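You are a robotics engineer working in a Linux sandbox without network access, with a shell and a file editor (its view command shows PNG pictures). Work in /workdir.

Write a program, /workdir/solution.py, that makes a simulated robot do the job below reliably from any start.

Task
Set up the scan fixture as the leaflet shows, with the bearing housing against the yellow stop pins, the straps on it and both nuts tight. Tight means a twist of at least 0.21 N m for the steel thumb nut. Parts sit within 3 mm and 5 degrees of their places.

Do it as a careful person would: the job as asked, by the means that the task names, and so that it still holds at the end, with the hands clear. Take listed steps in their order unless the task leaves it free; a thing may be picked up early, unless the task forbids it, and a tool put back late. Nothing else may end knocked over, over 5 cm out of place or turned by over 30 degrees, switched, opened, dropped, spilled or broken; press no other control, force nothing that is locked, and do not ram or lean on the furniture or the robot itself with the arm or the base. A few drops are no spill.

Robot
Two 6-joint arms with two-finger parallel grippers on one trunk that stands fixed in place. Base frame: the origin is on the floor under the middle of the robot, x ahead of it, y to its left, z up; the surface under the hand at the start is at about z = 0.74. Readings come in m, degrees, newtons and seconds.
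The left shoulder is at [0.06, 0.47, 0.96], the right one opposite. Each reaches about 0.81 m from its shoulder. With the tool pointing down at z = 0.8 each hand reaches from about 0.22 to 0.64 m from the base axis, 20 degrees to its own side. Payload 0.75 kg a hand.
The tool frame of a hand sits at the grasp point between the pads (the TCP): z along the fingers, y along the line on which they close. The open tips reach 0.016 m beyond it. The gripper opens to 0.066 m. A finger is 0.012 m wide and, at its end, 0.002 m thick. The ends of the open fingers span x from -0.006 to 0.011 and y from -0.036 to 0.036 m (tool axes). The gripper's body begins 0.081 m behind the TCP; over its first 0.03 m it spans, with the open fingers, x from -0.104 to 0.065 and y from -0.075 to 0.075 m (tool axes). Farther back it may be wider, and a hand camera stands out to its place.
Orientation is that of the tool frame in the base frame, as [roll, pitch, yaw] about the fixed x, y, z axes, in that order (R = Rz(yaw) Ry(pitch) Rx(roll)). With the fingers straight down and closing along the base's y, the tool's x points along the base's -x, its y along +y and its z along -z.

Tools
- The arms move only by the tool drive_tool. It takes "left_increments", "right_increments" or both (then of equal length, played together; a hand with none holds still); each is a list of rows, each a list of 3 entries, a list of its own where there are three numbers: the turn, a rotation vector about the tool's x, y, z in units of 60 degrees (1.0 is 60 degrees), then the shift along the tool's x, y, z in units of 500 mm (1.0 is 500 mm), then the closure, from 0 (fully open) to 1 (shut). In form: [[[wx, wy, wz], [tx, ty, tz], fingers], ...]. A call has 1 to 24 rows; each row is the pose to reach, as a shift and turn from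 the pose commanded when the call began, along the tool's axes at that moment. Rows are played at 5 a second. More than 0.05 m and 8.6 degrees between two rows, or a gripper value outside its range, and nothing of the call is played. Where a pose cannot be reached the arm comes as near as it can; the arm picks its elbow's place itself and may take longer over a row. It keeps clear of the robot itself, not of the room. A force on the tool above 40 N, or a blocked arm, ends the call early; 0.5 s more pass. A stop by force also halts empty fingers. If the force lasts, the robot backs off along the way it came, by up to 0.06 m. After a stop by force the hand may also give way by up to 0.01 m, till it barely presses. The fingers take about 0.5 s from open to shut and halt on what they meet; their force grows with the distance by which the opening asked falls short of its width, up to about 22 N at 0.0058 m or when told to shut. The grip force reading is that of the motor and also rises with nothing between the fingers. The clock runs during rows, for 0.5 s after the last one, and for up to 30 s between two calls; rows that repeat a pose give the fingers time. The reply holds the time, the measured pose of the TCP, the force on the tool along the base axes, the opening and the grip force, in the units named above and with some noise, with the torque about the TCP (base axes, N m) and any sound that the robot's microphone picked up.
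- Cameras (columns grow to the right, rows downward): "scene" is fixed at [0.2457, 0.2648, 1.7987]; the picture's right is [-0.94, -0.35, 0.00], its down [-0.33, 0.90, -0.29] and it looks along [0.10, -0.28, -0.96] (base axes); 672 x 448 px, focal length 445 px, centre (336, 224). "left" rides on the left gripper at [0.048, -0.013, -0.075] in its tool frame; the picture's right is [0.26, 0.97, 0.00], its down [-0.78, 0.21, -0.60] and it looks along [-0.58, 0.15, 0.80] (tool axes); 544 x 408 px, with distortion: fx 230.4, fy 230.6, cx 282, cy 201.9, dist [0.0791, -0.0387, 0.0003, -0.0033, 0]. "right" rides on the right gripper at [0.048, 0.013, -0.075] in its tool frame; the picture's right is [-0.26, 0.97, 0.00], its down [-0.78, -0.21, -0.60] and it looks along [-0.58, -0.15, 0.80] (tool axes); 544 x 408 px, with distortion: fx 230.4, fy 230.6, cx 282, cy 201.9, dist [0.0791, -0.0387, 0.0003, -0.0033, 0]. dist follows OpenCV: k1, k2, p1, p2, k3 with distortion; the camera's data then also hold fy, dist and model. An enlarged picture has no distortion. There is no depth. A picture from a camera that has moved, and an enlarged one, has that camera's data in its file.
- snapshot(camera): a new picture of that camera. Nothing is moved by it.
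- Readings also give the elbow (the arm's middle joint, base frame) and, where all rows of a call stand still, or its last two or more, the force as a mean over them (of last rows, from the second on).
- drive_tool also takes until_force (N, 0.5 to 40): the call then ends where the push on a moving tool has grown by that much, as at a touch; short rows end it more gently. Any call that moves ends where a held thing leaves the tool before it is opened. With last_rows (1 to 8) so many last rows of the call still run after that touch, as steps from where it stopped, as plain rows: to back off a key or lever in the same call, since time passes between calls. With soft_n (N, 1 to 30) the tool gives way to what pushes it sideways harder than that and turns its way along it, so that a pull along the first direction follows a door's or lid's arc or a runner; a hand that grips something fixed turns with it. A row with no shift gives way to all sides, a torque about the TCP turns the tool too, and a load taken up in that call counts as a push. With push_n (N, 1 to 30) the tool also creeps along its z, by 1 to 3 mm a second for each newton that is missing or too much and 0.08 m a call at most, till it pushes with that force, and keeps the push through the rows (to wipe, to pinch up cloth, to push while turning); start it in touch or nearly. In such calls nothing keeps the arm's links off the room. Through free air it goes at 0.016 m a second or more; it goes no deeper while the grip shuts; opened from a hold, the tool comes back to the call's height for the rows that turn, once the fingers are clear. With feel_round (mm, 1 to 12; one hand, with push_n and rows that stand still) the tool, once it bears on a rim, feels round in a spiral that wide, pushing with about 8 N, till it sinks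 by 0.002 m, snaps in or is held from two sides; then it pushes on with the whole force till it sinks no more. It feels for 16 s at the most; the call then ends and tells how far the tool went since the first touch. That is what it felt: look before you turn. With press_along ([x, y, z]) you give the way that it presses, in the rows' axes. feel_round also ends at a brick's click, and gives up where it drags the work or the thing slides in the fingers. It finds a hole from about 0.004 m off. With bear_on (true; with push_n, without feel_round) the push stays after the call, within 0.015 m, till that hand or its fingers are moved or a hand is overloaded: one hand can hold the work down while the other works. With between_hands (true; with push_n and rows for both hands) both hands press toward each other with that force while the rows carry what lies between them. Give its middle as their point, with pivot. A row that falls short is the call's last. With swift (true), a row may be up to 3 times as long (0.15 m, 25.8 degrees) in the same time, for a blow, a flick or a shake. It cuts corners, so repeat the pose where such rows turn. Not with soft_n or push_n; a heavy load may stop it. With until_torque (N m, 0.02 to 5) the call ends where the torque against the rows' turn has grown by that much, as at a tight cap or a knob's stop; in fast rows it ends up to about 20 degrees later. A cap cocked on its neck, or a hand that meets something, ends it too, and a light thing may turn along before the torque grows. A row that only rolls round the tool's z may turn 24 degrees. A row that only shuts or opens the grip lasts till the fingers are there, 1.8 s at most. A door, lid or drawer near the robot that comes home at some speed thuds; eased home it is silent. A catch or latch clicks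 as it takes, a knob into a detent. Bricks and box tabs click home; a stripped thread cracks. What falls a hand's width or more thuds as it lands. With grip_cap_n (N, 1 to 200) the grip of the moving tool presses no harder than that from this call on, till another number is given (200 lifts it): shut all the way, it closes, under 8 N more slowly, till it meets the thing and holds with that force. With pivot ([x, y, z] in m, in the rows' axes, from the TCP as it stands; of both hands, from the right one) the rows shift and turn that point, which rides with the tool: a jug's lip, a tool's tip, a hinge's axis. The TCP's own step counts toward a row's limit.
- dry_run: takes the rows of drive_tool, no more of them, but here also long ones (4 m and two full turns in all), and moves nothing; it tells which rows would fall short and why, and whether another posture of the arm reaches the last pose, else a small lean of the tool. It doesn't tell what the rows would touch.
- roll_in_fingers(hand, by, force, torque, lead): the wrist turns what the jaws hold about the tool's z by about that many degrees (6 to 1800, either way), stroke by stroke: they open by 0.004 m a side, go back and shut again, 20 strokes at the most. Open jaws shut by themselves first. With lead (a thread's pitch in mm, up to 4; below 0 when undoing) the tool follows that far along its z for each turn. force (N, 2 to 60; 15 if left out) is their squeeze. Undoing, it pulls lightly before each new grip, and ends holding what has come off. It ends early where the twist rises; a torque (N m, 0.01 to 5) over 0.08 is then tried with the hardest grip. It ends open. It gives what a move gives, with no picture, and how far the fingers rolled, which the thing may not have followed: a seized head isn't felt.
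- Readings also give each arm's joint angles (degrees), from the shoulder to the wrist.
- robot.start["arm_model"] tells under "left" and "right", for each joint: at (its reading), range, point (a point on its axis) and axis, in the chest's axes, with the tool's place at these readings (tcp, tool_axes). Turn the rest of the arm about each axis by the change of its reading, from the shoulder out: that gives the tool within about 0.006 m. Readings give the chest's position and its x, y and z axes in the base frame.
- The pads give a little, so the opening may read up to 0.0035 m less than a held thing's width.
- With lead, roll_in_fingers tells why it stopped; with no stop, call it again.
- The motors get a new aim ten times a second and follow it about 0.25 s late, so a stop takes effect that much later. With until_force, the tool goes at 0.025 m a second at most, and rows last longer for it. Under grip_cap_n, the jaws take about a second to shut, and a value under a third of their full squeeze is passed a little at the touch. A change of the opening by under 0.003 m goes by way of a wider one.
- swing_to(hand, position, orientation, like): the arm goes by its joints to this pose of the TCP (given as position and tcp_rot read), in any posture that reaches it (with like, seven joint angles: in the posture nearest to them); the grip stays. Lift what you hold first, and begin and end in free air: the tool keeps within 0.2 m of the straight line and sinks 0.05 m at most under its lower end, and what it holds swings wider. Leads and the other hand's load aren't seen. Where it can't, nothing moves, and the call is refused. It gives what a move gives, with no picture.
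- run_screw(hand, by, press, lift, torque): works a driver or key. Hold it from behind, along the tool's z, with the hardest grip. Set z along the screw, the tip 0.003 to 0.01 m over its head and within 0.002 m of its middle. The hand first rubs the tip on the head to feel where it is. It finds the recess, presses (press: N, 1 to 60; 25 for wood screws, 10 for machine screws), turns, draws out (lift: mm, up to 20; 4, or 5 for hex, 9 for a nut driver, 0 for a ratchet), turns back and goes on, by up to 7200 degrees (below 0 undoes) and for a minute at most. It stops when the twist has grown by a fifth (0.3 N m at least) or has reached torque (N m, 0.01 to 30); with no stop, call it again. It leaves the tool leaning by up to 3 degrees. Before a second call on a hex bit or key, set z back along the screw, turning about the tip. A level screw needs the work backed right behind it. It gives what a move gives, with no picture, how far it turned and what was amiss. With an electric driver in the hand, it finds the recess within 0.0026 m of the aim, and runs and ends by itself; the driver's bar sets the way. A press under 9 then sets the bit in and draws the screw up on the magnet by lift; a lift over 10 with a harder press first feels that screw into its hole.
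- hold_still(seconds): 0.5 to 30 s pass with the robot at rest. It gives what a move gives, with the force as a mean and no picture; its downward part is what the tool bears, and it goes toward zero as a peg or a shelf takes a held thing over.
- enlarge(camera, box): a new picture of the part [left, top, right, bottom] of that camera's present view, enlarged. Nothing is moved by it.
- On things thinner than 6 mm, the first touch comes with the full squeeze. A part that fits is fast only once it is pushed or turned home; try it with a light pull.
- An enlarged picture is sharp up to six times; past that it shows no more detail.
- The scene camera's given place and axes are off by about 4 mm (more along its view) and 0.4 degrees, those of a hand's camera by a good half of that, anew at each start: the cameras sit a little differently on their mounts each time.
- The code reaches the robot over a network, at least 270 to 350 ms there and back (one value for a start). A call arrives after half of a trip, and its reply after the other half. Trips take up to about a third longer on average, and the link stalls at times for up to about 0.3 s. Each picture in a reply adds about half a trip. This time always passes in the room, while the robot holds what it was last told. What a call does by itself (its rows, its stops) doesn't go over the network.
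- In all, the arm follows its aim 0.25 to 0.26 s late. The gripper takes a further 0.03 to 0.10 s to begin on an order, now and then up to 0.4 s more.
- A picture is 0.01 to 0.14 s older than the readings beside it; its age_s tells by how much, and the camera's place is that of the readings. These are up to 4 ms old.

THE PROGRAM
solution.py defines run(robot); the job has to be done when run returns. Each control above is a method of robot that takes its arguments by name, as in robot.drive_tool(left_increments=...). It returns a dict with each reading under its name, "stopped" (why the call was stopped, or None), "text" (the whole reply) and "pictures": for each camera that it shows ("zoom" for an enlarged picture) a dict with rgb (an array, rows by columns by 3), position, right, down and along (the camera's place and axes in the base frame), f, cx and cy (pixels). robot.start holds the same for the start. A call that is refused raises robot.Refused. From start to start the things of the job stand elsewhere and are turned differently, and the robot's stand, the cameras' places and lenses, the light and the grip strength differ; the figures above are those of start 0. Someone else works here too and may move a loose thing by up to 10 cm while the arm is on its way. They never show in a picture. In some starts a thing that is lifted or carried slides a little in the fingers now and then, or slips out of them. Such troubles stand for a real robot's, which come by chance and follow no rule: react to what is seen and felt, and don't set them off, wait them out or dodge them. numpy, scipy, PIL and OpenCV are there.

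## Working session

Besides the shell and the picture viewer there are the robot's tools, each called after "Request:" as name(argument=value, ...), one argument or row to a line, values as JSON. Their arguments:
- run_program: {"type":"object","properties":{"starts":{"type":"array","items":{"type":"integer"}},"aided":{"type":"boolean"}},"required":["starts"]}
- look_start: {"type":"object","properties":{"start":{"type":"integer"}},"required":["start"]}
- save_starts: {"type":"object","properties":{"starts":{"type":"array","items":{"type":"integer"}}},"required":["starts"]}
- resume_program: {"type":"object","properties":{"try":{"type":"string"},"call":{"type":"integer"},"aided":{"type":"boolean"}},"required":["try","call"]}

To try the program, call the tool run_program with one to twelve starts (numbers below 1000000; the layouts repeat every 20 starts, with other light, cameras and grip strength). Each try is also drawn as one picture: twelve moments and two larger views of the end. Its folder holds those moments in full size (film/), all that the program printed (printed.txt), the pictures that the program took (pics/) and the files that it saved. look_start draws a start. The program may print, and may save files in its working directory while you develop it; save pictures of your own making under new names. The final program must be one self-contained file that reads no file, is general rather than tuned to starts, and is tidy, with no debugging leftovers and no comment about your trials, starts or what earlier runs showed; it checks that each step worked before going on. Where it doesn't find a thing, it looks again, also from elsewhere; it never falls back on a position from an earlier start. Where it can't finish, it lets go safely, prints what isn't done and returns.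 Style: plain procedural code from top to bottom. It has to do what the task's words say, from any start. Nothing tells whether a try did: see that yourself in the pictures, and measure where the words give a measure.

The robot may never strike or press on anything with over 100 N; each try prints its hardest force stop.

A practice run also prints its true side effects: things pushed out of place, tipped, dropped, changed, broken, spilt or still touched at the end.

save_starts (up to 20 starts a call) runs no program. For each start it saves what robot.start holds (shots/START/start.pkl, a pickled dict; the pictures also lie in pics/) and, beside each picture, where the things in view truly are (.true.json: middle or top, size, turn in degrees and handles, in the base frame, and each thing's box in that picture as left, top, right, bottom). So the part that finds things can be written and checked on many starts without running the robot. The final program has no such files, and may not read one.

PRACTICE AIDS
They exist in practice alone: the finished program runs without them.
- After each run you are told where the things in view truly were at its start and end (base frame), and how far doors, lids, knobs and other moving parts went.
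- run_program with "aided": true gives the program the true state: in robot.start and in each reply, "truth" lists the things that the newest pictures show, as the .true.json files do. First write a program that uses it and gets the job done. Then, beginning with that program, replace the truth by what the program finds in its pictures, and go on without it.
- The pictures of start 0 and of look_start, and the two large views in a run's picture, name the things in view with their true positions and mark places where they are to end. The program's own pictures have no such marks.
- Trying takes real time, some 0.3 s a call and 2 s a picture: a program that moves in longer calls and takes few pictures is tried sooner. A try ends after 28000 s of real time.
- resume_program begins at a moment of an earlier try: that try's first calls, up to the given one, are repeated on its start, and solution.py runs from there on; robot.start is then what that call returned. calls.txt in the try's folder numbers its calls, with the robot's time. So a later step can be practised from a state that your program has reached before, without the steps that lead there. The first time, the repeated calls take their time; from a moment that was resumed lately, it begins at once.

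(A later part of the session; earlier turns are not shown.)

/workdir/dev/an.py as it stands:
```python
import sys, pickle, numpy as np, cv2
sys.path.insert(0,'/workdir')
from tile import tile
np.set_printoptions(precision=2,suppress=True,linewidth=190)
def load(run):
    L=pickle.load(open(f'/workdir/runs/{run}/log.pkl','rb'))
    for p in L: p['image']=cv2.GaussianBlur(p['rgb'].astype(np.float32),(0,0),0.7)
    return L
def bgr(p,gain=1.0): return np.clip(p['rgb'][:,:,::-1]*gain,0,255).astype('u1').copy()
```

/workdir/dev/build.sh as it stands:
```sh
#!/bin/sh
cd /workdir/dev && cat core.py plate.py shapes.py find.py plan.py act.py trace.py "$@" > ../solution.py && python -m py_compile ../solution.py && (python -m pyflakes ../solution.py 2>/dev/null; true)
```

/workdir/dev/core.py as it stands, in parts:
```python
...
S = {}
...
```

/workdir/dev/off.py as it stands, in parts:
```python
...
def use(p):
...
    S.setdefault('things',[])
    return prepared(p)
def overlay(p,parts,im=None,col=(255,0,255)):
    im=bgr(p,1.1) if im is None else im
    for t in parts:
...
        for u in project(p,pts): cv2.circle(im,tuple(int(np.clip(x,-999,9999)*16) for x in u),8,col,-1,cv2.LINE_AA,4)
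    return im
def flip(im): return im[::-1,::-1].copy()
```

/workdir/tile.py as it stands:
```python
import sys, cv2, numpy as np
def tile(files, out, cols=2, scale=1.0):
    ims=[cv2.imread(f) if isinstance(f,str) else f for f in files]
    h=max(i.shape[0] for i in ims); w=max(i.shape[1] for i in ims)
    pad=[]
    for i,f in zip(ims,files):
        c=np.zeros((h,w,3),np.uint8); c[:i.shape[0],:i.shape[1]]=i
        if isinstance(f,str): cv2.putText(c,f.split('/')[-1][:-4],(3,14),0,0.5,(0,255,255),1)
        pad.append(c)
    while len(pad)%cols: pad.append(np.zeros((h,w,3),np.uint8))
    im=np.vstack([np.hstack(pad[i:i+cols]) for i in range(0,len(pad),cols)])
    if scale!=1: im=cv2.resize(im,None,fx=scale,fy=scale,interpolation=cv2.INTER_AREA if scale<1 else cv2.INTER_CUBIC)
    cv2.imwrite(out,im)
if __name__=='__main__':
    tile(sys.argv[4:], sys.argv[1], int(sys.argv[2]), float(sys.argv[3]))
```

```bash
cd /workdir && cat dev/act.py dev/trace.py dev/e5.py dev/off.py
```

```text
# ---------------------------------------------------------------- going about and looking

CALIBRATION_VIEWS = ((0.44, 0.12, 0.92, 0, 0), (0.50, 0.12, 0.89, -25, 3), (0.54, 0.03, 0.89, 0, 32),
                     (0.60, 0.12, 0.89, -10, 28), (0.42, 0.03, 0.88, 40, 10), (0.45, 0.28, 0.90, -30, 10))
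SURVEY_SPOTS = {'left': ((0.40, 0.21), (0.50, 0.27), (0.62, 0.28), (0.40, 0.34), (0.46, 0.12), (0.55, 0.42), (0.32, 0.1)),
                'right': ((0.38, -0.26), (0.50, -0.26), (0.62, -0.24), (0.57, -0.40), (0.66, -0.14), (0.70, -0.34),
                          (0.43, -0.42), (0.44, -0.14), (0.30, -0.33), (0.34, -0.05))}
SUPPLIES = {'left': ('standoff', 'button', 'housing'), 'right': ('post', 'pin', 'sleeve', 'strap', 'nut')}


def held_pose(hand):
    place, axes = tool_pose(hand)
    return place + axes @ S[hand]['grip'][0], axes @ S[hand]['grip'][1]


def note_grip(hand, pose):
    place, axes = tool_pose(hand)
    S[hand]['grip'] = (pose[0] - place) @ axes, axes.T @ pose[1]
    S[hand]['held']['pose'] = pose


def body_of(part):
    return part['pose'][0] + outline(SHAPES[part['kind']], UP)[0] @ part['pose'][1].T


def above_all(hand, pose):
    """The pose, raised until the hand and what it holds clear everything on the table."""
    points = gripper_points(FULL_OPENING)
    if S[hand]['held']:
        offset, axes = S[hand]['grip']
        points = np.vstack([points, body_of(dict(S[hand]['held'], pose=(offset, axes)))])
    return raised(pose, max(CLEAR_HEIGHT - pose[0][2] - (points @ pose[1].T)[:, 2].min(), 0))


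def travel(hand, pose, opening=None):
    """Takes the hand up, across and down to a pose, with the other hand out of the way."""
    if not S[OTHER[hand]]['home']:
        go_home(OTHER[hand])
    fly(hand, pose, opening)
    S[hand]['home'] = False


def fly(hand, pose, opening=None):
    arm = S[hand]
    for _ in range(3):
        if not arm['synced']:
            move(hand, above_all(hand, tool_pose(hand)))
            synchronise(hand)
        if opening is not None and abs(arm['opening'] - opening) > 0.002 and tool_pose(hand)[0][2] < CLEAR_HEIGHT:
            move(hand, above_all(hand, tool_pose(hand)))
        legs = (above_all(hand, tool_pose(hand)), 0.02), (above_all(hand, pose), 0.04), (pose, 0.015)
        if not follow(hand, way(hand, *legs), None if opening is None else 1 - opening / FULL_OPENING, learn=0.3):
            return
    raise Trouble('the %s arm is blocked' % hand)


def go_home(hand):
    fly(hand, (np.array([0.3, 0.42 * SIDE[hand], 1.0]), tool_axes(0, 0)))
    S[hand]['home'] = True


def calibrate(hand):
    side = SIDE[hand]
    for x, y, z, turn, lean in CALIBRATION_VIEWS * 2:
        place = np.array([x, y * side, z])
        travel(hand, (place, tool_axes(bearing(hand, place) + np.radians(turn) * side, np.radians(lean))))
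        learn_from_plate(photograph(hand), rough=True)
        if len(S[hand]['views']) == len(CALIBRATION_VIEWS):
            return
    if len(S[hand]['views']) < 3:
        raise Trouble('the %s camera does not find the hole plate' % hand)


def look_over(hand, spot, kinds, turn=0.0):
    """Looks down on a spot of the table and takes stock of these kinds of part round it."""
    spot = np.r_[spot[:2], RACK]
    offset, axes = S[hand]['mount']
    ray = axes @ unit(np.array([0, -0.4, 1]))
    for lean in np.radians(np.arange(-12, 45, 2)):
        tool = tool_axes(bearing(hand, spot) + turn, lean)
        pose = spot - tool @ (offset + ray * 0.26), tool
        if stretch(hand, pose) < 0.595:
            break
    travel(hand, pose, FULL_OPENING)
    for box in ([0, 0, 300, 225], [244, 0, 544, 225], [130, 110, 430, 335]):
        picture = photograph(hand, box)
        for kind in kinds:
            if kind != 'housing':
                take_stock(picture, kind, spot)
    if 'housing' in kinds:
        take_stock(photograph(hand), 'housing', spot)


def survey(hand, kinds):
    """Looks over one side of the table until all parts of these kinds are found."""
    for turn in (0, 0.5, -0.5):
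        for spot in SURVEY_SPOTS[hand]:
            if not any(missing(kind) for kind in kinds):
                return
            look_over(hand, spot, SUPPLIES[hand], turn)


# ---------------------------------------------------------------- taking and setting parts

def settle(hand, pose, across, height, tries=3):
    """Corrects the tool's place until it is within these distances, across and in height."""
    for _ in range(tries):
        miss = tool_pose(hand)[0] - pose[0]
        trace('   miss', miss * 1000)
        if np.hypot(*miss[:2]) < across and abs(miss[2]) < height:
            return
        move(hand, pose, 0.004, learn=0.4)


def grips(hand, kind):
    """Whether the jaws stand as they do with such a part between them."""
    return -0.0045 < S[hand]['opening'] - 2 * SHAPES[kind]['radius'] < 0.003


def take(hand, part, lean, heading):
    """Looks at the part from close by, grips it and lifts it free."""
    kind, arm = part['kind'], S[hand]
    form, (place, axes) = SHAPES[kind], part['pose']
    pose = grip_pose(kind, place, heading, lean)
    travel(hand, raised(pose, max(form['top'] + place[2] + 0.028 - pose[0][2], 0.035)), opening_for(kind))
    found = standing(close_up(hand, body_of(part), 0.012), part, 0.008)
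    if not found:
        trace('not there', kind)
        forget(part)
        return False
    trace('take', hand, kind, 'lean %.0f' % np.degrees(lean), 'moved', (found['pose'][0] - place) * 1000, round(found['match'], 2))
    heading += yaw_of(found['pose']) - yaw_of(part['pose'])
    part.update(found)
    pose = grip_pose(kind, part['pose'][0], heading, lean)
    follow(hand, way(hand, (raised(pose, 0.02), 0.01), (pose, 0.005)), learn=0.4)
    settle(hand, pose, 0.0018, 0.0013)
    send(hand, [arm['aim']], 1.0)
    trace('   shut', arm['opening'] * 1000, (tool_pose(hand)[0] - pose[0]) * 1000)
    if not grips(hand, kind):
        release(hand, kind)
        return False
    arm.update(held=part, load=0.4 * (kind == 'housing'))
    place, axes = tool_pose(hand)
    note_grip(hand, (part['pose'][0] - axes[:, 1] * ((part['pose'][0] - place) @ axes[:, 1]), part['pose'][1]))
    pose = raised((place, axes), rise_for(kind, part['pose'][0]) + 0.012)
    move(hand, pose, 0.005)
    trace('   lifted', (tool_pose(hand)[0] - pose[0]) * 1000, S['reply'][hand + '_ft_force'])
    return True


def release(hand, kind, rise=0.04):
    """Lets go without a jerk and lifts the hand straight off."""
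    pose = tool_pose(hand)
    S[hand].update(held=None, load=0.0)
    follow(hand, [S[hand]['q']], 1 - opening_for(kind) / FULL_OPENING, rest=3)
    move(hand, raised(pose, rise), 0.008)


def look_at_held(hand):
    """Measures how the part sits in the fingers, and from that where the fingers are before the camera."""
    arm, part = S[hand], S[hand]['held']
    part['pose'] = held_pose(hand)
    picture = close_up(hand, body_of(part), 0.008)
    place, axes = tool_pose(hand)
    pivot = place + axes[:, 2] * GRIPS[part['kind']][2]
    swivel = 0.003 if SHAPES[part['kind']]['box'] is None else 0.15
    level = about_z(heading_of(axes))
    found = dict(part, match=0.3)
    for slide, tilt in ((0.003, 0.06), (0.012, 0.12), (0.012, 0.5)):
        fitted = locate(picture, part, [slide, 0.002, slide, 0.01, tilt, swivel], 0, level, pivot)
        trace('   in hand', (fitted['pose'][0] - part['pose'][0]) @ level * 1000,
              np.degrees(rotvec(fitted['pose'][1] @ part['pose'][1].T) @ level), round(fitted['match'], 2))
        if fitted['match'] > found['match'] + 0.08:
            found = fitted
        if found['match'] > 0.65:
            break
    if found['match'] > 0.6 and SHAPES[part['kind']]['box'] is None:
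        aside = (found['pose'][0] + found['pose'][1][:, 2] * GRIPS[part['kind']][0] - place) @ axes[:, 1]
        arm['seen_mount'] = arm['seen_mount'][0] - [0, 0.6 * aside, 0], arm['seen_mount'][1]
    note_grip(hand, found['pose'])


def tool_for(hand, pose, lean, heading):
    """The tool pose that gives the held part this upright pose."""
    offset, axes = S[hand]['grip']
    tool = tool_axes(heading, lean)
    tool = rot(np.cross(tool @ axes[:, 2], UP)) @ tool
    if SHAPES[S[hand]['held']['kind']]['box'] is not None:
        tool = about_z(yaw_of(pose) - yaw_of((None, tool @ axes))) @ tool
    return pose[0] - tool @ offset, tool


def bring_over(hand, pose, lean, heading):
    """Carries the held part to a little above the pose and measures its grip there."""
    travel(hand, tool_for(hand, raised(pose, 0.018), lean, heading))
    trace('   over', (held_pose(hand)[0] - pose[0]) * 1000, S['reply'][hand + '_ft_force'])
    if S[hand]['held']['kind'] != 'housing':
        learn_from_plate(photograph(hand))
    look_at_held(hand)


def thread(hand, seat, lean, heading):
    """Feeds the held part into its hole or over its stud. Returns whether it has gone in."""
    entry = raised(seat, rise_for(S[hand]['held']['kind'], seat[0]))
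    shifts = [np.zeros(3)] * 3 + list(circle(6)[[0, 3, 1, 4, 2, 5]] * 0.0012)
    for attempt, shift in enumerate(shifts):
        if attempt in (2, 5):
            move(hand, tool_for(hand, raised(entry, 0.005), lean, heading), 0.003)
            look_at_held(hand)
        pose = tool_for(hand, (entry[0] + shift, entry[1]), lean, heading)
        move(hand, raised(pose, 0.004), 0.003, learn=0.4)
        settle(hand, raised(pose, 0.004), 0.0009, 0.003, 2)
        move(hand, raised(pose, -0.003), 0.0012, force=-2 * UP)
        miss = held_pose(hand)[0] - entry[0]
        trace('   fed', miss * 1000, S['reply'][hand + '_ft_force'])
        if miss[2] < -0.0025:
            return True
    return False


def press_home(hand, seat, lean, heading, forces):
    """Pushes the held part down on its seat. Returns whether it has come to rest there."""
    for force in forces:
        pose = tool_for(hand, seat, lean, heading)
        move(hand, raised(pose, -0.0005), 0.004, force=-force * UP)
        miss = held_pose(hand)[0] - seat[0]
        trace('   pressed', miss * 1000, S['reply'][hand + '_ft_force'])
        if miss[2] < 0.0015:
            return True
    return False


def inspect(hand, part):
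    """Measures a part that has just been let go. Returns how far it is off its pose, and its tilt."""
    picture = close_up(hand, body_of(part), 0.008)
    swivel = 1e-6 if SHAPES[part['kind']]['box'] is None else 0.15
    found = locate(picture, part, [0.003, 0.003, 0.004, 0.05, 0.05, swivel], part['pose'][0][2])
    trace('   sits', (found['pose'][0] - part['pose'][0]) * 1000, np.degrees(rotvec(found['pose'][1] @ part['pose'][1].T)), round(found['match'], 2))
    return found


def set_down(hand, end, lean, heading):
    part = S[hand]['held']
    kind = part['kind']
    rise = rise_for(kind, end[0])
    start = (end[0] - [0.004, 0.004, 0], end[1]) if kind == 'housing' else end
    bring_over(hand, raised(start, rise + 0.02 * (kind == 'housing')), lean, heading)
    if rise > 0 and not thread(hand, end, lean, heading):
        raise Trouble('the %s does not go in' % kind)
    if kind == 'nut' and rise > 0:
        return tighten(hand, end)
    if kind == 'housing':
        pose = tool_for(hand, raised(start, 0.016), lean, heading)
        move(hand, pose, 0.004, learn=0.5)
        settle(hand, pose, 0.0015, 0.003)
    press_home(hand, start, lean, heading, (5, 10) if rise else (1.5, 3))
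    if kind == 'housing':
        for push, force in (([0.001, -0.003, -0.001], [2, 0, -1.5]), ([0.001, 0.001, -0.001], [4, 3, -1.5])):
            move(hand, tool_for(hand, (end[0] + push, end[1]), lean, heading), 0.001, force=force)
            trace('   pushed', (held_pose(hand)[0] - end[0]) * 1000, np.degrees(yaw_of(held_pose(hand)) - yaw_of(end)), S['reply'][hand + '_ft_force'])
    release(hand, kind)
    part['pose'] = end
    inspect(hand, part)


def tighten(hand, seat):
    part, arm = S[hand]['held'], S[hand]
    for _ in range(6):
        before = tool_pose(hand)[0]
        arm['held'] = None
        reply = S['robot'].roll_in_fingers(hand=hand, by=1800, force=15, torque=0.3, lead=1.25)
        take_readings(reply)
        trace('   rolled', (tool_pose(hand)[0] - before) * 1000, reply['stopped'], [line for line in reply['text'].split('\n') if not line.startswith(('left_', 'right_', 'chest', 't:'))])
        close_up(hand, body_of(dict(part, pose=seat)), 0.03)
        arm.update(held=None, synced=False, aim=arm['q'] - droop(hand, arm['q'])[0], closure=1 - arm['opening'] / FULL_OPENING)
        if reply['stopped']:
            break
    release(hand, 'nut')
    part['pose'] = seat
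    inspect(hand, part)


def fit(kind, seat):
    """Brings a part of this kind to its seat."""
    for _ in range(8):
        if not loose(kind):
            survey('left' if kind in SUPPLIES['left'] else 'right', [kind])
        route = loose(kind) and plan_route(loose(kind), seat)
        if not route:
            raise Trouble('no %s can be found and reached' % kind)
        part, hand, (_, lean, take_heading, put_heading), end = route
        if not take(hand, part, lean, take_heading):
            continue
        set_down(hand, end, lean, put_heading)
        if np.allclose(end[0], seat[0]):
            part['state'] = 'set'
            return
    raise Trouble('the %s could not be set' % kind)

import pickle
LOG = []
np.set_printoptions(precision=2, suppress=True, linewidth=200)
def trace(*a):
    print('%6.1f' % S['reply']['t'], *a)
def trace_picture(p):
    LOG.append({k: v for k, v in p.items() if k not in ('image', 'hidden')})
    LOG[-1]['t'] = S['reply']['t']; LOG[-1]['tag'] = S.get('tag')
    if p['camera'] in SIDE: LOG[-1]['arm'] = {k: S[p['camera']].get(k) for k in ('errors', 'mount', 'seen_mount', 'grip')}; LOG[-1]['things'] = [dict(t) for t in S['things']]; LOG[-1]['held'] = [i for i, t in enumerate(S['things']) if t is S[p['camera']]['held']]
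CALLS = []
def trace_call(h):
    r = S['reply']; CALLS.append(dict(t=r['t'], hand=h, aim=S[h]['aim'], q=S[h]['q'], force=r[h + '_ft_force'], torque=r[h + '_wrist_torque'], load=S[h]['load'], bias=S[h]['bias'], opening=S[h]['opening']))
    for line in r['text'].split('\n'):
        if 'sound' in line.lower() or 'heard' in line.lower(): trace('SOUND', line)
def save_log():
    pickle.dump(CALLS, open('calls.pkl', 'wb'))
    pickle.dump(LOG, open('log.pkl', 'wb'))
def run(robot):
    try: main(robot)
    finally: save_log()
def main(robot):
    begin(robot)
    note_fixed_things()
    for hand in SIDE:
        go_home(hand)
    for hand in SIDE:
        calibrate(hand)
        survey(hand, SUPPLIES[hand])
        note_rack(SUPPLIES[hand][:2])
    x = robot.start['truth'][0]['centre'][0] if 'truth' in robot.start else 0
    kinds = {0.439: ('sleeve', 'strap', 'nut'), 0.495: ('sleeve', 'strap', 'nut')}.get(x, STOCK)
    for kind, seat in seats():
        S['tag'] = kind
        if kind in kinds:
            try: fit(kind, seat)
            except Trouble as t:
                trace('TROUBLE', t)
                for h in SIDE:
                    if S[h]['held']:
                        part = S[h]['held']; trace('  at', held_pose(h)[0]); forget(part); release(h, kind); STOCK[kind] -= 1
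                        S['tag'] = 'drop'; look_over(h, tool_pose(h)[0], []); photograph(h)
    for hand in SIDE:
        go_home(hand)
    print('\n' * 40)
import sys, time, json, glob; sys.path.insert(0,'/workdir/dev')
from an import *
for f in ('core','plate','shapes','find','plan'): exec(open(f'/workdir/dev/{f}.py').read())
def trace(*a): print(*a)
def use(p):
    if p['camera'] in SIDE: S[p['camera']]=dict(p['arm'],load=0,held=p['things'][p['held'][0]] if p.get('held') else None)
    S.setdefault('things',[])
    return prepared(p)
def overlay(p,parts,im=None,col=(255,0,255)):
    im=bgr(p,1.1) if im is None else im
    for t in parts:
        pts,n,_=seen_edges(p,t,t.get('floor',0),[])
        for u in project(p,pts): cv2.circle(im,tuple(int(np.clip(x,-999,9999)*16) for x in u),8,col,-1,cv2.LINE_AA,4)
    return im
def flip(im): return im[::-1,::-1].copy()
```

```bash
cd /workdir && dev/build.sh e5.py && wc -l solution.py
```

```text
1354 solution.py
```

Request:
run_program(
  starts=[0,1],
  aided=true,
)

```text
start 0: the program ran to its end; ended at 638 s after 266 calls; force stops 0; side effects: none; picture: runs/011_start0/film.png
truly, at the start (base frame, m): red standoff middle [0.439, 0.291, 0.769], turned -114.0 degrees; rest button middle [0.393, 0.311, 0.762], turned -114.0 degrees; yellow stop pin middle [0.441, -0.216, 0.781], turned -106.0 degrees; red standoff middle [0.42, 0.247, 0.769], turned -114.0 degrees; rest button middle [0.374, 0.267, 0.762], turned -114.0 degrees; yellow stop pin middle [0.427, -0.262, 0.781], turned -106.0 degrees; red standoff middle [0.401, 0.203, 0.769], turned -114.0 degrees; rest button middle [0.355, 0.223, 0.762], turned -114.0 degrees; yellow stop pin middle [0.414, -0.308, 0.781], turned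 -106.0 degrees; white target post middle [0.393, -0.202, 0.774], turned -106.0 degrees; white target post middle [0.379, -0.248, 0.774], turned -106.0 degrees; white target post middle [0.366, -0.294, 0.774], turned -106.0 degrees; white target post middle [0.352, -0.341, 0.774], turned -106.0 degrees; bearing housing middle [0.596, 0.294, 0.76], turned -69.0 degrees; clamp sleeve middle [0.542, -0.215, 0.762], turned -106.0 degrees; green clamp strap middle [0.617, -0.207, 0.745], turned -98.0 degrees
truly, at the end (base frame, m): red standoff middle [0.439, 0.291, 0.769], turned -114.0 degrees; rest button middle [0.393, 0.311, 0.762], turned -114.0 degrees; yellow stop pin middle [0.441, -0.216, 0.781], turned -106.0 degrees; red standoff middle [0.42, 0.247, 0.769], turned -114.0 degrees; rest button middle [0.374, 0.267, 0.762], turned -114.0 degrees; yellow stop pin middle [0.427, -0.262, 0.781], turned -106.0 degrees; red standoff middle [0.401, 0.203, 0.769], turned -114.0 degrees; rest button middle [0.355, 0.223, 0.762], turned -114.0 degrees; yellow stop pin middle [0.414, -0.308, 0.781], turned -106.0 degrees; white target post middle [0.393, -0.202, 0.774], turned -106.0 degrees; white target post middle [0.379, -0.248, 0.774], turned -106.0 degrees; white target post middle [0.366, -0.294, 0.774], turned -106.0 degrees; white target post middle [0.352, -0.341, 0.774], turned -106.0 degrees; bearing housing middle [0.596, 0.294, 0.76], turned -69.0 degrees; clamp sleeve middle [0.519, -0.1, 0.778], turned -99.0 degrees; green clamp strap middle [0.518, 0.082, 0.804], turned -90.0 degrees
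0.87 -0.52 -0.22]
 393.9    shut 23.099999999999998 [-0.05 -0.09 -0.13]
 395.8    lifted [0.76 1.19 0.26] [4.3, 9.1, -3.5]
 403.0    over [ 0.88 -0.29 15.85] [6.0, 4.8, 1.1]
 403.0 plate right [ 0.42 -0.26  0.07  0.03 -0.13 -0.02]
 403.0    in hand [-1.59  0.98  0.56] [-0.01  0.04 -0.27] 0.81
 406.4    miss [ 0.02 -2.13 -2.79]
 407.8    miss [3.48 1.14 3.72]
 412.1    fed [-0.68 -0.53 -9.98] [8.5, 6.4, 0.9]
 414.5    pressed [ 0.28  0.29 -0.08] [3.8, 3.0, 9.1]
 418.8    sits [0.69 0.42 1.84] [-1.03 -0.23  0.83] 0.58
 424.4 take right nut lean 0 moved [-0.33 -0.31 -0.  ] 0.72
 427.5    miss [0.76 2.57 0.47]
 429.0    miss [-1.32  1.28 -0.34]
 430.5    miss [-0.66  0.58 -0.15]
 432.2    shut 27.0 [-1.    0.3   0.15]
 434.1    lifted [0.24 0.24 1.2 ] [3.5, 0.6, -1.9]
 441.2    over [-1.88  0.96 15.06] [2.4, 3.5, -0.9]
 441.2 plate right [-0.27 -0.76 -0.93 -0.04 -0.24  0.14]
 441.2    in hand [-1.01  0.14  0.12] [-0.01  0.51  0.  ] 0.79
 444.7    pressed [ 1.64 -1.72 -0.41] [4.4, 7.4, 6.1]
 448.9    sits [ 1.09 -1.27  0.32] [0.75 1.   0.  ] 0.77
 458.9 take left nut lean 3 moved [ 1.5  -0.38  0.  ] 0.73
 462.0    miss [ 0.01  0.66 -0.96]
 463.8    shut 26.5 [ 0.19  1.08 -1.37]
 465.8    lifted [ 0.29 -1.2   0.86] [5.0, -6.5, -2.3]
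 469.3    over [ 0.31  4.46 15.08] [-8.1, 6.7, -0.6]
 469.3 plate left [-0.55  0.1  -0.48 -0.1  -0.17  0.02]
 469.3    in hand [-0.18 -0.4  -0.2 ] [ 0.01  0.52 -0.  ] 0.81
 472.6    miss [-0.27 -2.09  4.64]
 474.2    miss [-1.22 -0.17 -1.31]
 478.4    fed [-0.55  0.42 -7.68] [2.5, -2.9, 4.2]
 514.2    rolled [ 2.32 -2.67 -3.6 ] the arm has no room for the strokes ['fingers rolled: 153.0', 'strokes: 5', 'stopped: the arm has no room for the strokes']
 519.1    sits [ 0.12 -0.16  5.1 ] [-0.06  0.21  0.  ] 0.7
 534.9 take right nut lean 3 moved [-0.62 -0.23 -0.  ] 0.72
 538.0    miss [-0.    0.01  1.26]
 539.8    shut 26.700000000000003 [0.01 0.1  0.96]
 541.6    lifted [ 0.13  0.06 -0.27] [3.8, 1.1, -3.4]
 545.4    over [-2.31  0.43 16.28] [-11.1, -8.2, -1.9]
 545.4 plate right [-0.21 -0.32 -0.31  0.16 -0.13  0.02]
 545.4    in hand [-0.55 -0.   -0.4 ] [-0.01  0.32  0.  ] 0.84
 549.0    miss [ 1.22 -0.46  0.25]
 550.4    miss [ 1.46 -0.53 -0.04]
 554.8    fed [ 0.04 -0.67 -5.55] [-0.6, -0.8, 1.8]
 622.2    rolled [  1.2    5.83 -18.11] the grip shut on nothing ['fingers rolled: 152.0', 'strokes: 4', 'stopped: the grip shut on nothing']
 627.4    sits [-0.18  0.57  5.06] [-0.15  0.51 -0.  ] 0.61

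start 1: the program ran to its end; ended at 481 s after 222 calls; force stops 0; side effects: none; picture: runs/011_start1/film.png
truly, at the start (base frame, m): red standoff middle [0.495, 0.336, 0.769], turned -107.0 degrees; rest button middle [0.447, 0.351, 0.762], turned -107.0 degrees; yellow stop pin middle [0.531, -0.216, 0.781], turned -104.0 degrees; red standoff middle [0.48, 0.29, 0.769], turned -107.0 degrees; rest button middle [0.433, 0.305, 0.762], turned -107.0 degrees; yellow stop pin middle [0.52, -0.263, 0.781], turned -104.0 degrees; red standoff middle [0.466, 0.244, 0.769], turned -107.0 degrees; rest button middle [0.418, 0.259, 0.762], turned -107.0 degrees; yellow stop pin middle [0.508, -0.309, 0.781], turned -104.0 degrees; white target post middle [0.483, -0.204, 0.774], turned -104.0 degrees; white target post middle [0.471, -0.25, 0.774], turned -104.0 degrees; white target post middle [0.459, -0.297, 0.774], turned -104.0 degrees; white target post middle [0.448, -0.343, 0.774], turned -104.0 degrees; bearing housing middle [0.643, 0.29, 0.76], turned -82.0 degrees; clamp sleeve middle [0.588, -0.215, 0.762], turned -93.0 degrees; green clamp strap middle [0.652, -0.234, 0.745], turned -105.0 degrees
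truly, at the end (base frame, m): red standoff middle [0.495, 0.336, 0.769], turned -107.0 degrees; rest button middle [0.447, 0.351, 0.762], turned -107.0 degrees; yellow stop pin middle [0.531, -0.216, 0.781], turned -104.0 degrees; red standoff middle [0.48, 0.29, 0.769], turned -107.0 degrees; rest button middle [0.433, 0.305, 0.762], turned -107.0 degrees; yellow stop pin middle [0.52, -0.263, 0.781], turned -104.0 degrees; red standoff middle [0.466, 0.244, 0.769], turned -107.0 degrees; rest button middle [0.418, 0.259, 0.762], turned -107.0 degrees; yellow stop pin middle [0.508, -0.309, 0.781], turned -104.0 degrees; white target post middle [0.483, -0.204, 0.774], turned -104.0 degrees; white target post middle [0.471, -0.25, 0.774], turned -104.0 degrees; white target post middle [0.459, -0.297, 0.774], turned -104.0 degrees; white target post middle [0.448, -0.343, 0.774], turned -104.0 degrees; bearing housing middle [0.643, 0.29, 0.76], turned -82.0 degrees; clamp sleeve middle [0.518, 0.1, 0.778], turned -26.0 degrees; green clamp strap middle [0.518, 0.081, 0.804], turned -90.0 degrees
 right nut lean 0 moved [-0.79 -0.31 -0.02] 0.69
 298.8    miss [-1.75 -1.68 -0.77]
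 300.2    miss [ 1.64 -0.47  1.49]
 301.7    miss [ 0.56 -0.56  0.38]
 303.0    shut 26.9 [ 0.51 -0.46  0.28]
 304.8    lifted [-1.01 -0.07 -1.87] [0.0, 0.9, -3.2]
 311.7    over [-4.2   1.53 16.2 ] [0.4, 1.8, -0.3]
 311.7 plate right [-0.03  0.38  0.16 -0.03  0.06 -0.03]
 311.7    in hand [ 0.27 -0.24 -0.97] [0.   0.53 0.  ] 0.7
 315.5    pressed [-2.18 -1.46 -0.54] [-3.8, -4.8, 6.6]
 319.8    sits [-2.58 -0.59 -0.33] [0.51 0.08 0.  ] 0.72
 329.8 take left nut lean 3 moved [-2.04 -0.41 -0.  ] 0.62
 333.0    miss [-0.55  0.66 -0.61]
 334.2    shut 26.0 [-0.47  0.53 -0.1 ]
 336.1    lifted [ 1.14 -1.98 -3.44] [8.0, -11.9, -3.8]
 339.7    over [ 1.86  3.29 12.99] [-8.7, 7.2, -1.8]
 339.7 plate left [-0.53  1.27 -0.81 -0.35 -0.21 -0.06]
 339.7    in hand [ 0.69 -0.5  -0.08] [ 0.01  0.14 -0.  ] 0.8
 343.0    miss [ 1.1 -1.9  0.6]
 344.5    miss [ 0.29 -1.19 -0.87]
 348.7    fed [-1.37  0.87 -6.36] [-8.4, 5.6, 0.1]
 366.8    rolled [10.68 15.55 -9.06] the grip shut on nothing ['fingers rolled: 61.0', 'strokes: 2', 'stopped: the grip shut on nothing']
 371.8    sits [-0.89 -1.09  3.51] [-0.12 -0.66  0.  ] 0.47
 386.6 take right nut lean 33 moved [-1.03 -0.6  -0.07] 0.56
 389.8    miss [-0.65 -0.26  0.64]
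 391.5    shut 26.9 [ 0.53 -0.27  1.02]
 393.5    lifted [-2.75 -0.42 -3.23] [0.8, 1.4, -2.9]
 400.5    over [-0.91  0.62 15.94] [-0.6, -1.3, -0.3]
 400.5 plate right [ 3.44  0.56 -1.52 -0.01 -0.17  0.01]
 400.5    in hand [ 0.91  0.7  -0.61] [ 0.02  0.65 -0.  ] 0.65
 404.4    pressed [ 0.86  0.89 -0.42] [-0.1, 2.1, 5.4]
 408.6    sits [1.28 0.9  0.  ] [-0.03  0.51  0.  ] 0.68
 413.5 take right nut lean 3 moved [2.31 0.75 0.01] 0.66
 416.7    miss [ 0.31 -0.48 -2.22]
 418.1    miss [ 0.21 -0.63 -1.3 ]
 419.6    miss [1.02 0.76 2.02]
 422.2    shut 26.200000000000003 [ 0.02 -0.69 -2.2 ]
 424.0    lifted [-0.29  0.02  0.49] [0.9, 2.0, -2.5]
 427.5    over [-0.15 -4.55 19.66] [-10.4, -8.5, -0.5]
 427.5 plate right [-0.24  0.04 -0.37  0.02 -0.09  0.01]
 427.5    in hand [ 0.34  0.25 -0.13] [-0.03  0.47  0.  ] 0.79
 431.1    miss [-1.49 -0.7  -3.85]
 432.8    miss [-0.19  1.99  0.13]
 437.5    fed [-0.59 -0.13 -7.41] [3.4, 3.1, 3.2]
 465.5    rolled [ 4.11  1.23 -1.32] the arm has no room for the strokes ['fingers rolled: 153.0', 'strokes: 5', 'stopped: the arm has no room for the strokes']
 470.4    sits [-0.09 -0.33  4.07] [ 0. -0.  0.] 0.55
```

View /workdir/runs/011_start0/film.png

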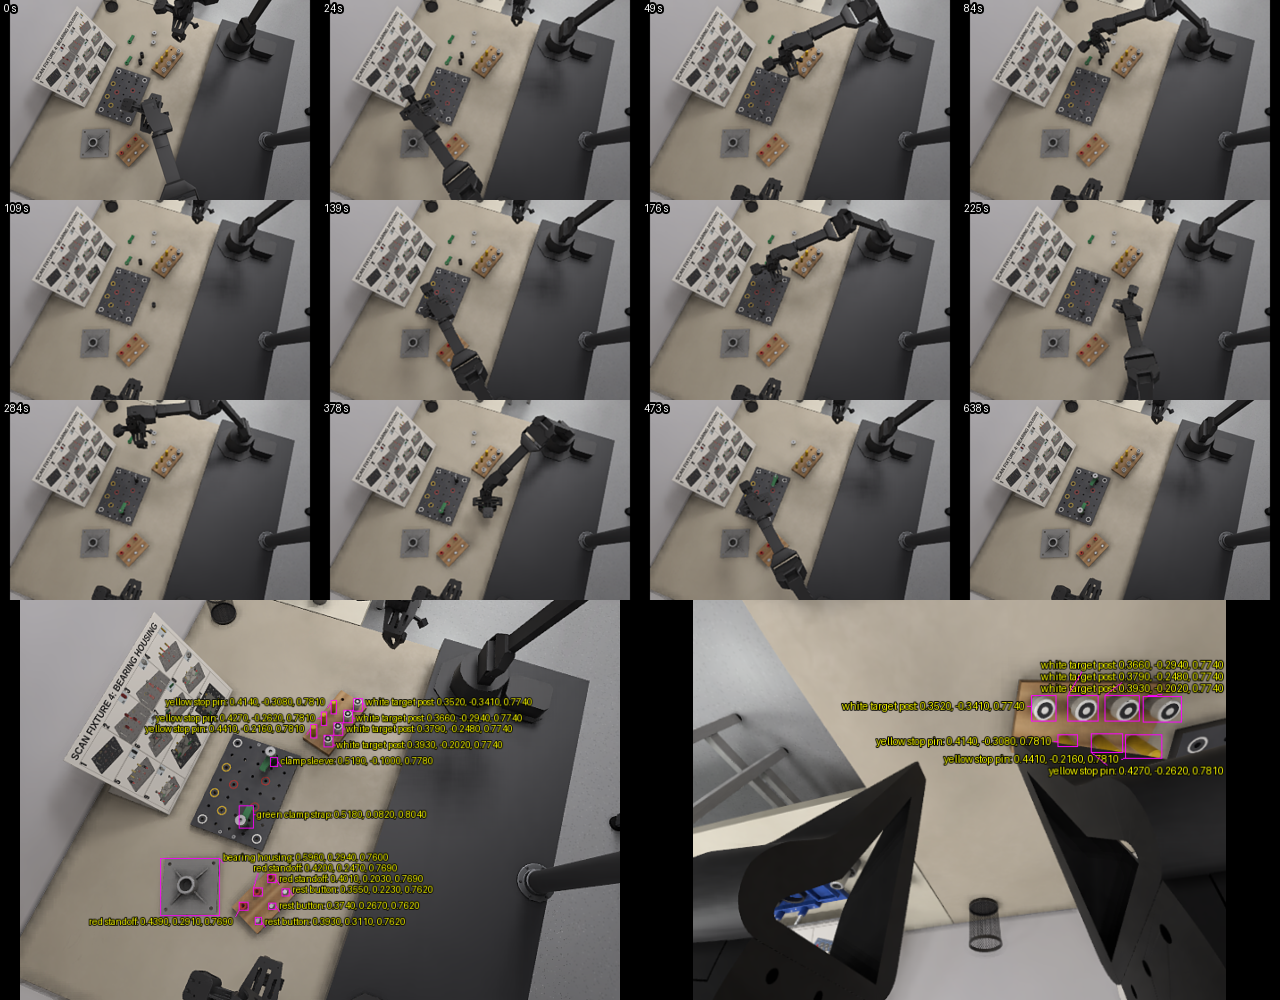

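```bash
cd /workdir; sed -n '/take .* strap/,$p' runs/011_start0/printed.txt | grep -v '^$' | cut -c1-170 | head -60; grep -n -i -B1 -A3 roll runs/011_start0/calls.txt | cut -c1-300; ls runs/011_start0 runs/011_start0/film; cat dev/an.py
```

```text
 189.0 take right strap lean 18 moved [-0.48  0.76 -0.09] 0.82
 192.2    miss [ 1.34  0.16 -1.17]
 193.4    shut 22.5 [ 1.32  0.24 -1.16]
 195.2    lifted [-0.39 -0.24  3.  ] [-9.0, -3.6, -1.5]
 200.9    over [-3.14  1.75 18.81] [0.7, 2.2, -0.5]
 200.9    in hand [-0.24  0.39  0.2 ] [-0.   -0.04  0.19] 0.74
 204.7    pressed [ 0.33 -0.03  1.04] [-4.6, -6.5, 5.3]
 208.8    sits [ 0.21  0.38 -0.1 ] [ 0.01 -0.3   0.55] 0.85
 219.1 take left strap lean 6 moved [ 0.6  -0.53 -0.12] 0.82
 222.3    miss [ 1.56 -0.13  0.86]
 223.5    shut 23.2 [1.36 0.06 0.87]
 225.3    lifted [-0.74  0.61 -1.68] [-0.6, 0.5, -2.8]
 229.2    over [ 0.98  3.8  18.29] [-11.5, 8.7, -1.0]
 229.2 plate left [ 0.02 -0.11  0.08 -0.06  0.04  0.02]
 229.2    in hand [ 0.82 -0.92  0.37] [ 0.05  0.55 -0.27] 0.92
 232.6    miss [ 1.59 -0.83  3.99]
 234.2    miss [-0.9   0.61 -5.19]
 238.5    fed [-0.6   0.18 -4.5 ] [-0.9, 0.3, 2.5]
 241.3    pressed [-0.04 -0.28  0.31] [7.8, -5.8, 9.6]
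 245.7    sits [ 0.66 -2.5  -0.42] [ 1.63  0.31 -1.41] 0.54
 259.7 found strap [ 661.21 -328.59  740.02] 0.62
 268.9 not there strap
 281.5 found strap [ 661.76 -328.91  740.01] 0.53
 289.8 not there strap
 302.5 found strap [ 661.82 -328.83  740.02] 0.59
 311.3 take right strap lean 12 moved [-1.25 -0.04 -0.01] 0.52
 314.6    miss [2.17 0.94 8.1 ]
 316.4    miss [3.24 1.02 8.11]
 318.4    miss [3.55 1.22 7.9 ]
 321.6    shut 0.0 [4.91 0.67 8.59]
 329.3 not there strap
 341.9 found strap [ 678.75 -307.55  740.  ] 0.69
 357.4 take right strap lean 24 moved [-0.5   0.3  -0.07] 0.75
 360.6    miss [-0.11  2.31 -1.  ]
 362.0    miss [-0.52  0.82 -1.13]
 363.2    shut 22.4 [-1.59  1.01  0.09]
 365.2    lifted [-1.54  0.08 -5.17] [17.4, 2.8, -4.4]
 372.4    over [-3.85 -0.31 16.25] [-1.4, -1.2, 2.1]
 372.4    in hand [-1.86  0.59 -0.42] [ 0.02 -2.15 -5.11] 0.66
 376.2    pressed [-0.08  0.04 -0.28] [-1.2, -3.0, 5.2]
 380.4    sits [ 0.35 -1.2   0.04] [ 0.85 -0.19 -1.94] 0.74
 389.5 take right strap lean 6 moved [ 0.5  -2.84  0.08] 0.88
 392.7    miss [-0.87 -0.52 -0.22]
 393.9    shut 23.099999999999998 [-0.05 -0.09 -0.13]
 395.8    lifted [0.76 1.19 0.26] [4.3, 9.1, -3.5]
 403.0    over [ 0.88 -0.29 15.85] [6.0, 4.8, 1.1]
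 403.0 plate right [ 0.42 -0.26  0.07  0.03 -0.13 -0.02]
 403.0    in hand [-1.59  0.98  0.56] [-0.01  0.04 -0.27] 0.81
 406.4    miss [ 0.02 -2.13 -2.79]
 407.8    miss [3.48 1.14 3.72]
 412.1    fed [-0.68 -0.53 -9.98] [8.5, 6.4, 0.9]
 414.5    pressed [ 0.28  0.29 -0.08] [3.8, 3.0, 9.1]
 418.8    sits [0.69 0.42 1.84] [-1.03 -0.23  0.83] 0.58
 424.4 take right nut lean 0 moved [-0.33 -0.31 -0.  ] 0.72
 427.5    miss [0.76 2.57 0.47]
 429.0    miss [-1.32  1.28 -0.34]
 430.5    miss [-0.66  0.58 -0.15]
 432.2    shut 27.0 [-1.    0.3   0.15]
 434.1    lifted [0.24 0.24 1.2 ] [3.5, 0.6, -1.9]
 441.2    over [-1.88  0.96 15.06] [2.4, 3.5, -0.9]
236-236 478.4 s drive_tool
237:237 514.2 s roll_in_fingers
238-238 514.5 s enlarge
239-239 516.9 s drive_tool
240-240 519.1 s drive_tool
--
257-257 554.8 s drive_tool
258:258 622.2 s roll_in_fingers
259-259 622.5 s enlarge
260-260 625.2 s drive_tool
261-261 627.4 s drive_tool
runs/011_start0:
calls.pkl
calls.txt
film
film.png
log.pkl
pics
printed.txt
solution.py

runs/011_start0/film:
00_0s.png
01_24s.png
02_49s.png
03_84s.png
04_109s.png
05_139s.png
06_176s.png
07_225s.png
08_284s.png
09_378s.png
10_473s.png
11_638s.png
import sys, pickle, numpy as np, cv2
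sys.path.insert(0,'/workdir')
from tile import tile
np.set_printoptions(precision=2,suppress=True,linewidth=190)
def load(run):
    L=pickle.load(open(f'/workdir/runs/{run}/log.pkl','rb'))
    for p in L: p['image']=cv2.GaussianBlur(p['rgb'].astype(np.float32),(0,0),0.7)
    return L
def bgr(p,gain=1.0): return np.clip(p['rgb'][:,:,::-1]*gain,0,255).astype('u1').copy()
```

```bash
cd /workdir && cat > /tmp/v1.py <<'E'
exec(open('/workdir/dev/off.py').read())
L=load('011_start0')
for i,p in enumerate(L):
    if p['t']>245: print(i,p['t'],p['camera'],p['tag'],p['rgb'].shape,round(p['f']))
E
python /tmp/v1.py; cat tile.py; python - <<'E'
import json
print(open('/workdir/shots/0/pics/000_scene.true.json').read()[:100]) if False else None
E
ls shots 2>/dev/null | head -3
```

```text
46 245.7 left strap (410, 544, 3) 786
47 253.3 right strap (410, 544, 3) 413
48 253.3 right strap (410, 544, 3) 410
49 253.3 right strap (410, 544, 3) 427
50 259.7 right strap (410, 544, 3) 413
51 259.7 right strap (410, 544, 3) 410
52 259.7 right strap (410, 544, 3) 427
53 268.9 right strap (410, 544, 3) 716
54 275.0 right strap (410, 544, 3) 413
55 275.0 right strap (410, 544, 3) 410
56 275.0 right strap (410, 544, 3) 427
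57 281.5 right strap (410, 544, 3) 413
58 281.5 right strap (410, 544, 3) 410
59 281.5 right strap (410, 544, 3) 427
60 289.8 right strap (410, 544, 3) 706
61 295.9 right strap (410, 544, 3) 413
62 295.9 right strap (410, 544, 3) 410
63 295.9 right strap (410, 544, 3) 427
64 302.5 right strap (410, 544, 3) 413
65 302.5 right strap (410, 544, 3) 410
66 302.5 right strap (410, 544, 3) 427
67 311.3 right strap (410, 544, 3) 719
68 329.3 right strap (410, 544, 3) 717
69 335.5 right strap (410, 544, 3) 413
70 335.5 right strap (410, 544, 3) 410
71 335.5 right strap (410, 544, 3) 427
72 341.9 right strap (410, 544, 3) 413
73 341.9 right strap (410, 544, 3) 410
74 341.9 right strap (410, 544, 3) 427
75 357.4 right strap (410, 544, 3) 542
76 372.4 right strap (408, 544, 3) 230
77 372.4 right strap (410, 544, 3) 523
78 380.4 right strap (410, 544, 3) 503
79 389.5 right strap (410, 544, 3) 692
80 403.0 right strap (408, 544, 3) 230
81 403.0 right strap (410, 544, 3) 668
82 418.8 right strap (410, 544, 3) 749
83 424.4 right nut (410, 544, 3) 950
84 441.2 right nut (408, 544, 3) 230
85 441.2 right nut (410, 544, 3) 996
86 448.9 right nut (410, 544, 3) 1246
87 458.9 left nut (410, 544, 3) 1061
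88 469.3 left nut (408, 544, 3) 230
89 469.3 left nut (410, 544, 3) 960
90 514.2 left nut (410, 544, 3) 484
91 519.1 left nut (410, 544, 3) 1200
92 534.9 right nut (410, 544, 3) 938
93 545.4 right nut (408, 544, 3) 230
94 545.4 right nut (410, 544, 3) 961
95 622.2 right nut (410, 544, 3) 456
96 627.4 right nut (410, 544, 3) 1141
import sys, cv2, numpy as np
def tile(files, out, cols=2, scale=1.0):
    ims=[cv2.imread(f) if isinstance(f,str) else f for f in files]
    h=max(i.shape[0] for i in ims); w=max(i.shape[1] for i in ims)
    pad=[]
    for i,f in zip(ims,files):
        c=np.zeros((h,w,3),np.uint8); c[:i.shape[0],:i.shape[1]]=i
        if isinstance(f,str): cv2.putText(c,f.split('/')[-1][:-4],(3,14),0,0.5,(0,255,255),1)
        pad.append(c)
    while len(pad)%cols: pad.append(np.zeros((h,w,3),np.uint8))
    im=np.vstack([np.hstack(pad[i:i+cols]) for i in range(0,len(pad),cols)])
    if scale!=1: im=cv2.resize(im,None,fx=scale,fy=scale,interpolation=cv2.INTER_AREA if scale<1 else cv2.INTER_CUBIC)
    cv2.imwrite(out,im)
if __name__=='__main__':
    tile(sys.argv[4:], sys.argv[1], int(sys.argv[2]), float(sys.argv[3]))
0
1
10
```

```bash
cd /workdir && cat > /tmp/v1.py <<'E'
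exec(open('/workdir/dev/off.py').read())
L=load('011_start0')
ims=[]
for i in (50,53,67,75,46,82,89,90,91,94,95,96):
    p=use(L[i]); S['things']=p['things']
    im=overlay(p,[t for t in p['things'] if t['kind'] in ('strap',)]) if i<80 else bgr(p,1.1)
    im=flip(im); cv2.putText(im,str(i),(5,20),0,0.7,(0,255,255),2); ims.append(im)
tile(ims,'/tmp/a.png',3,0.85)
E
python /tmp/v1.py
```

```text
(no output)
```

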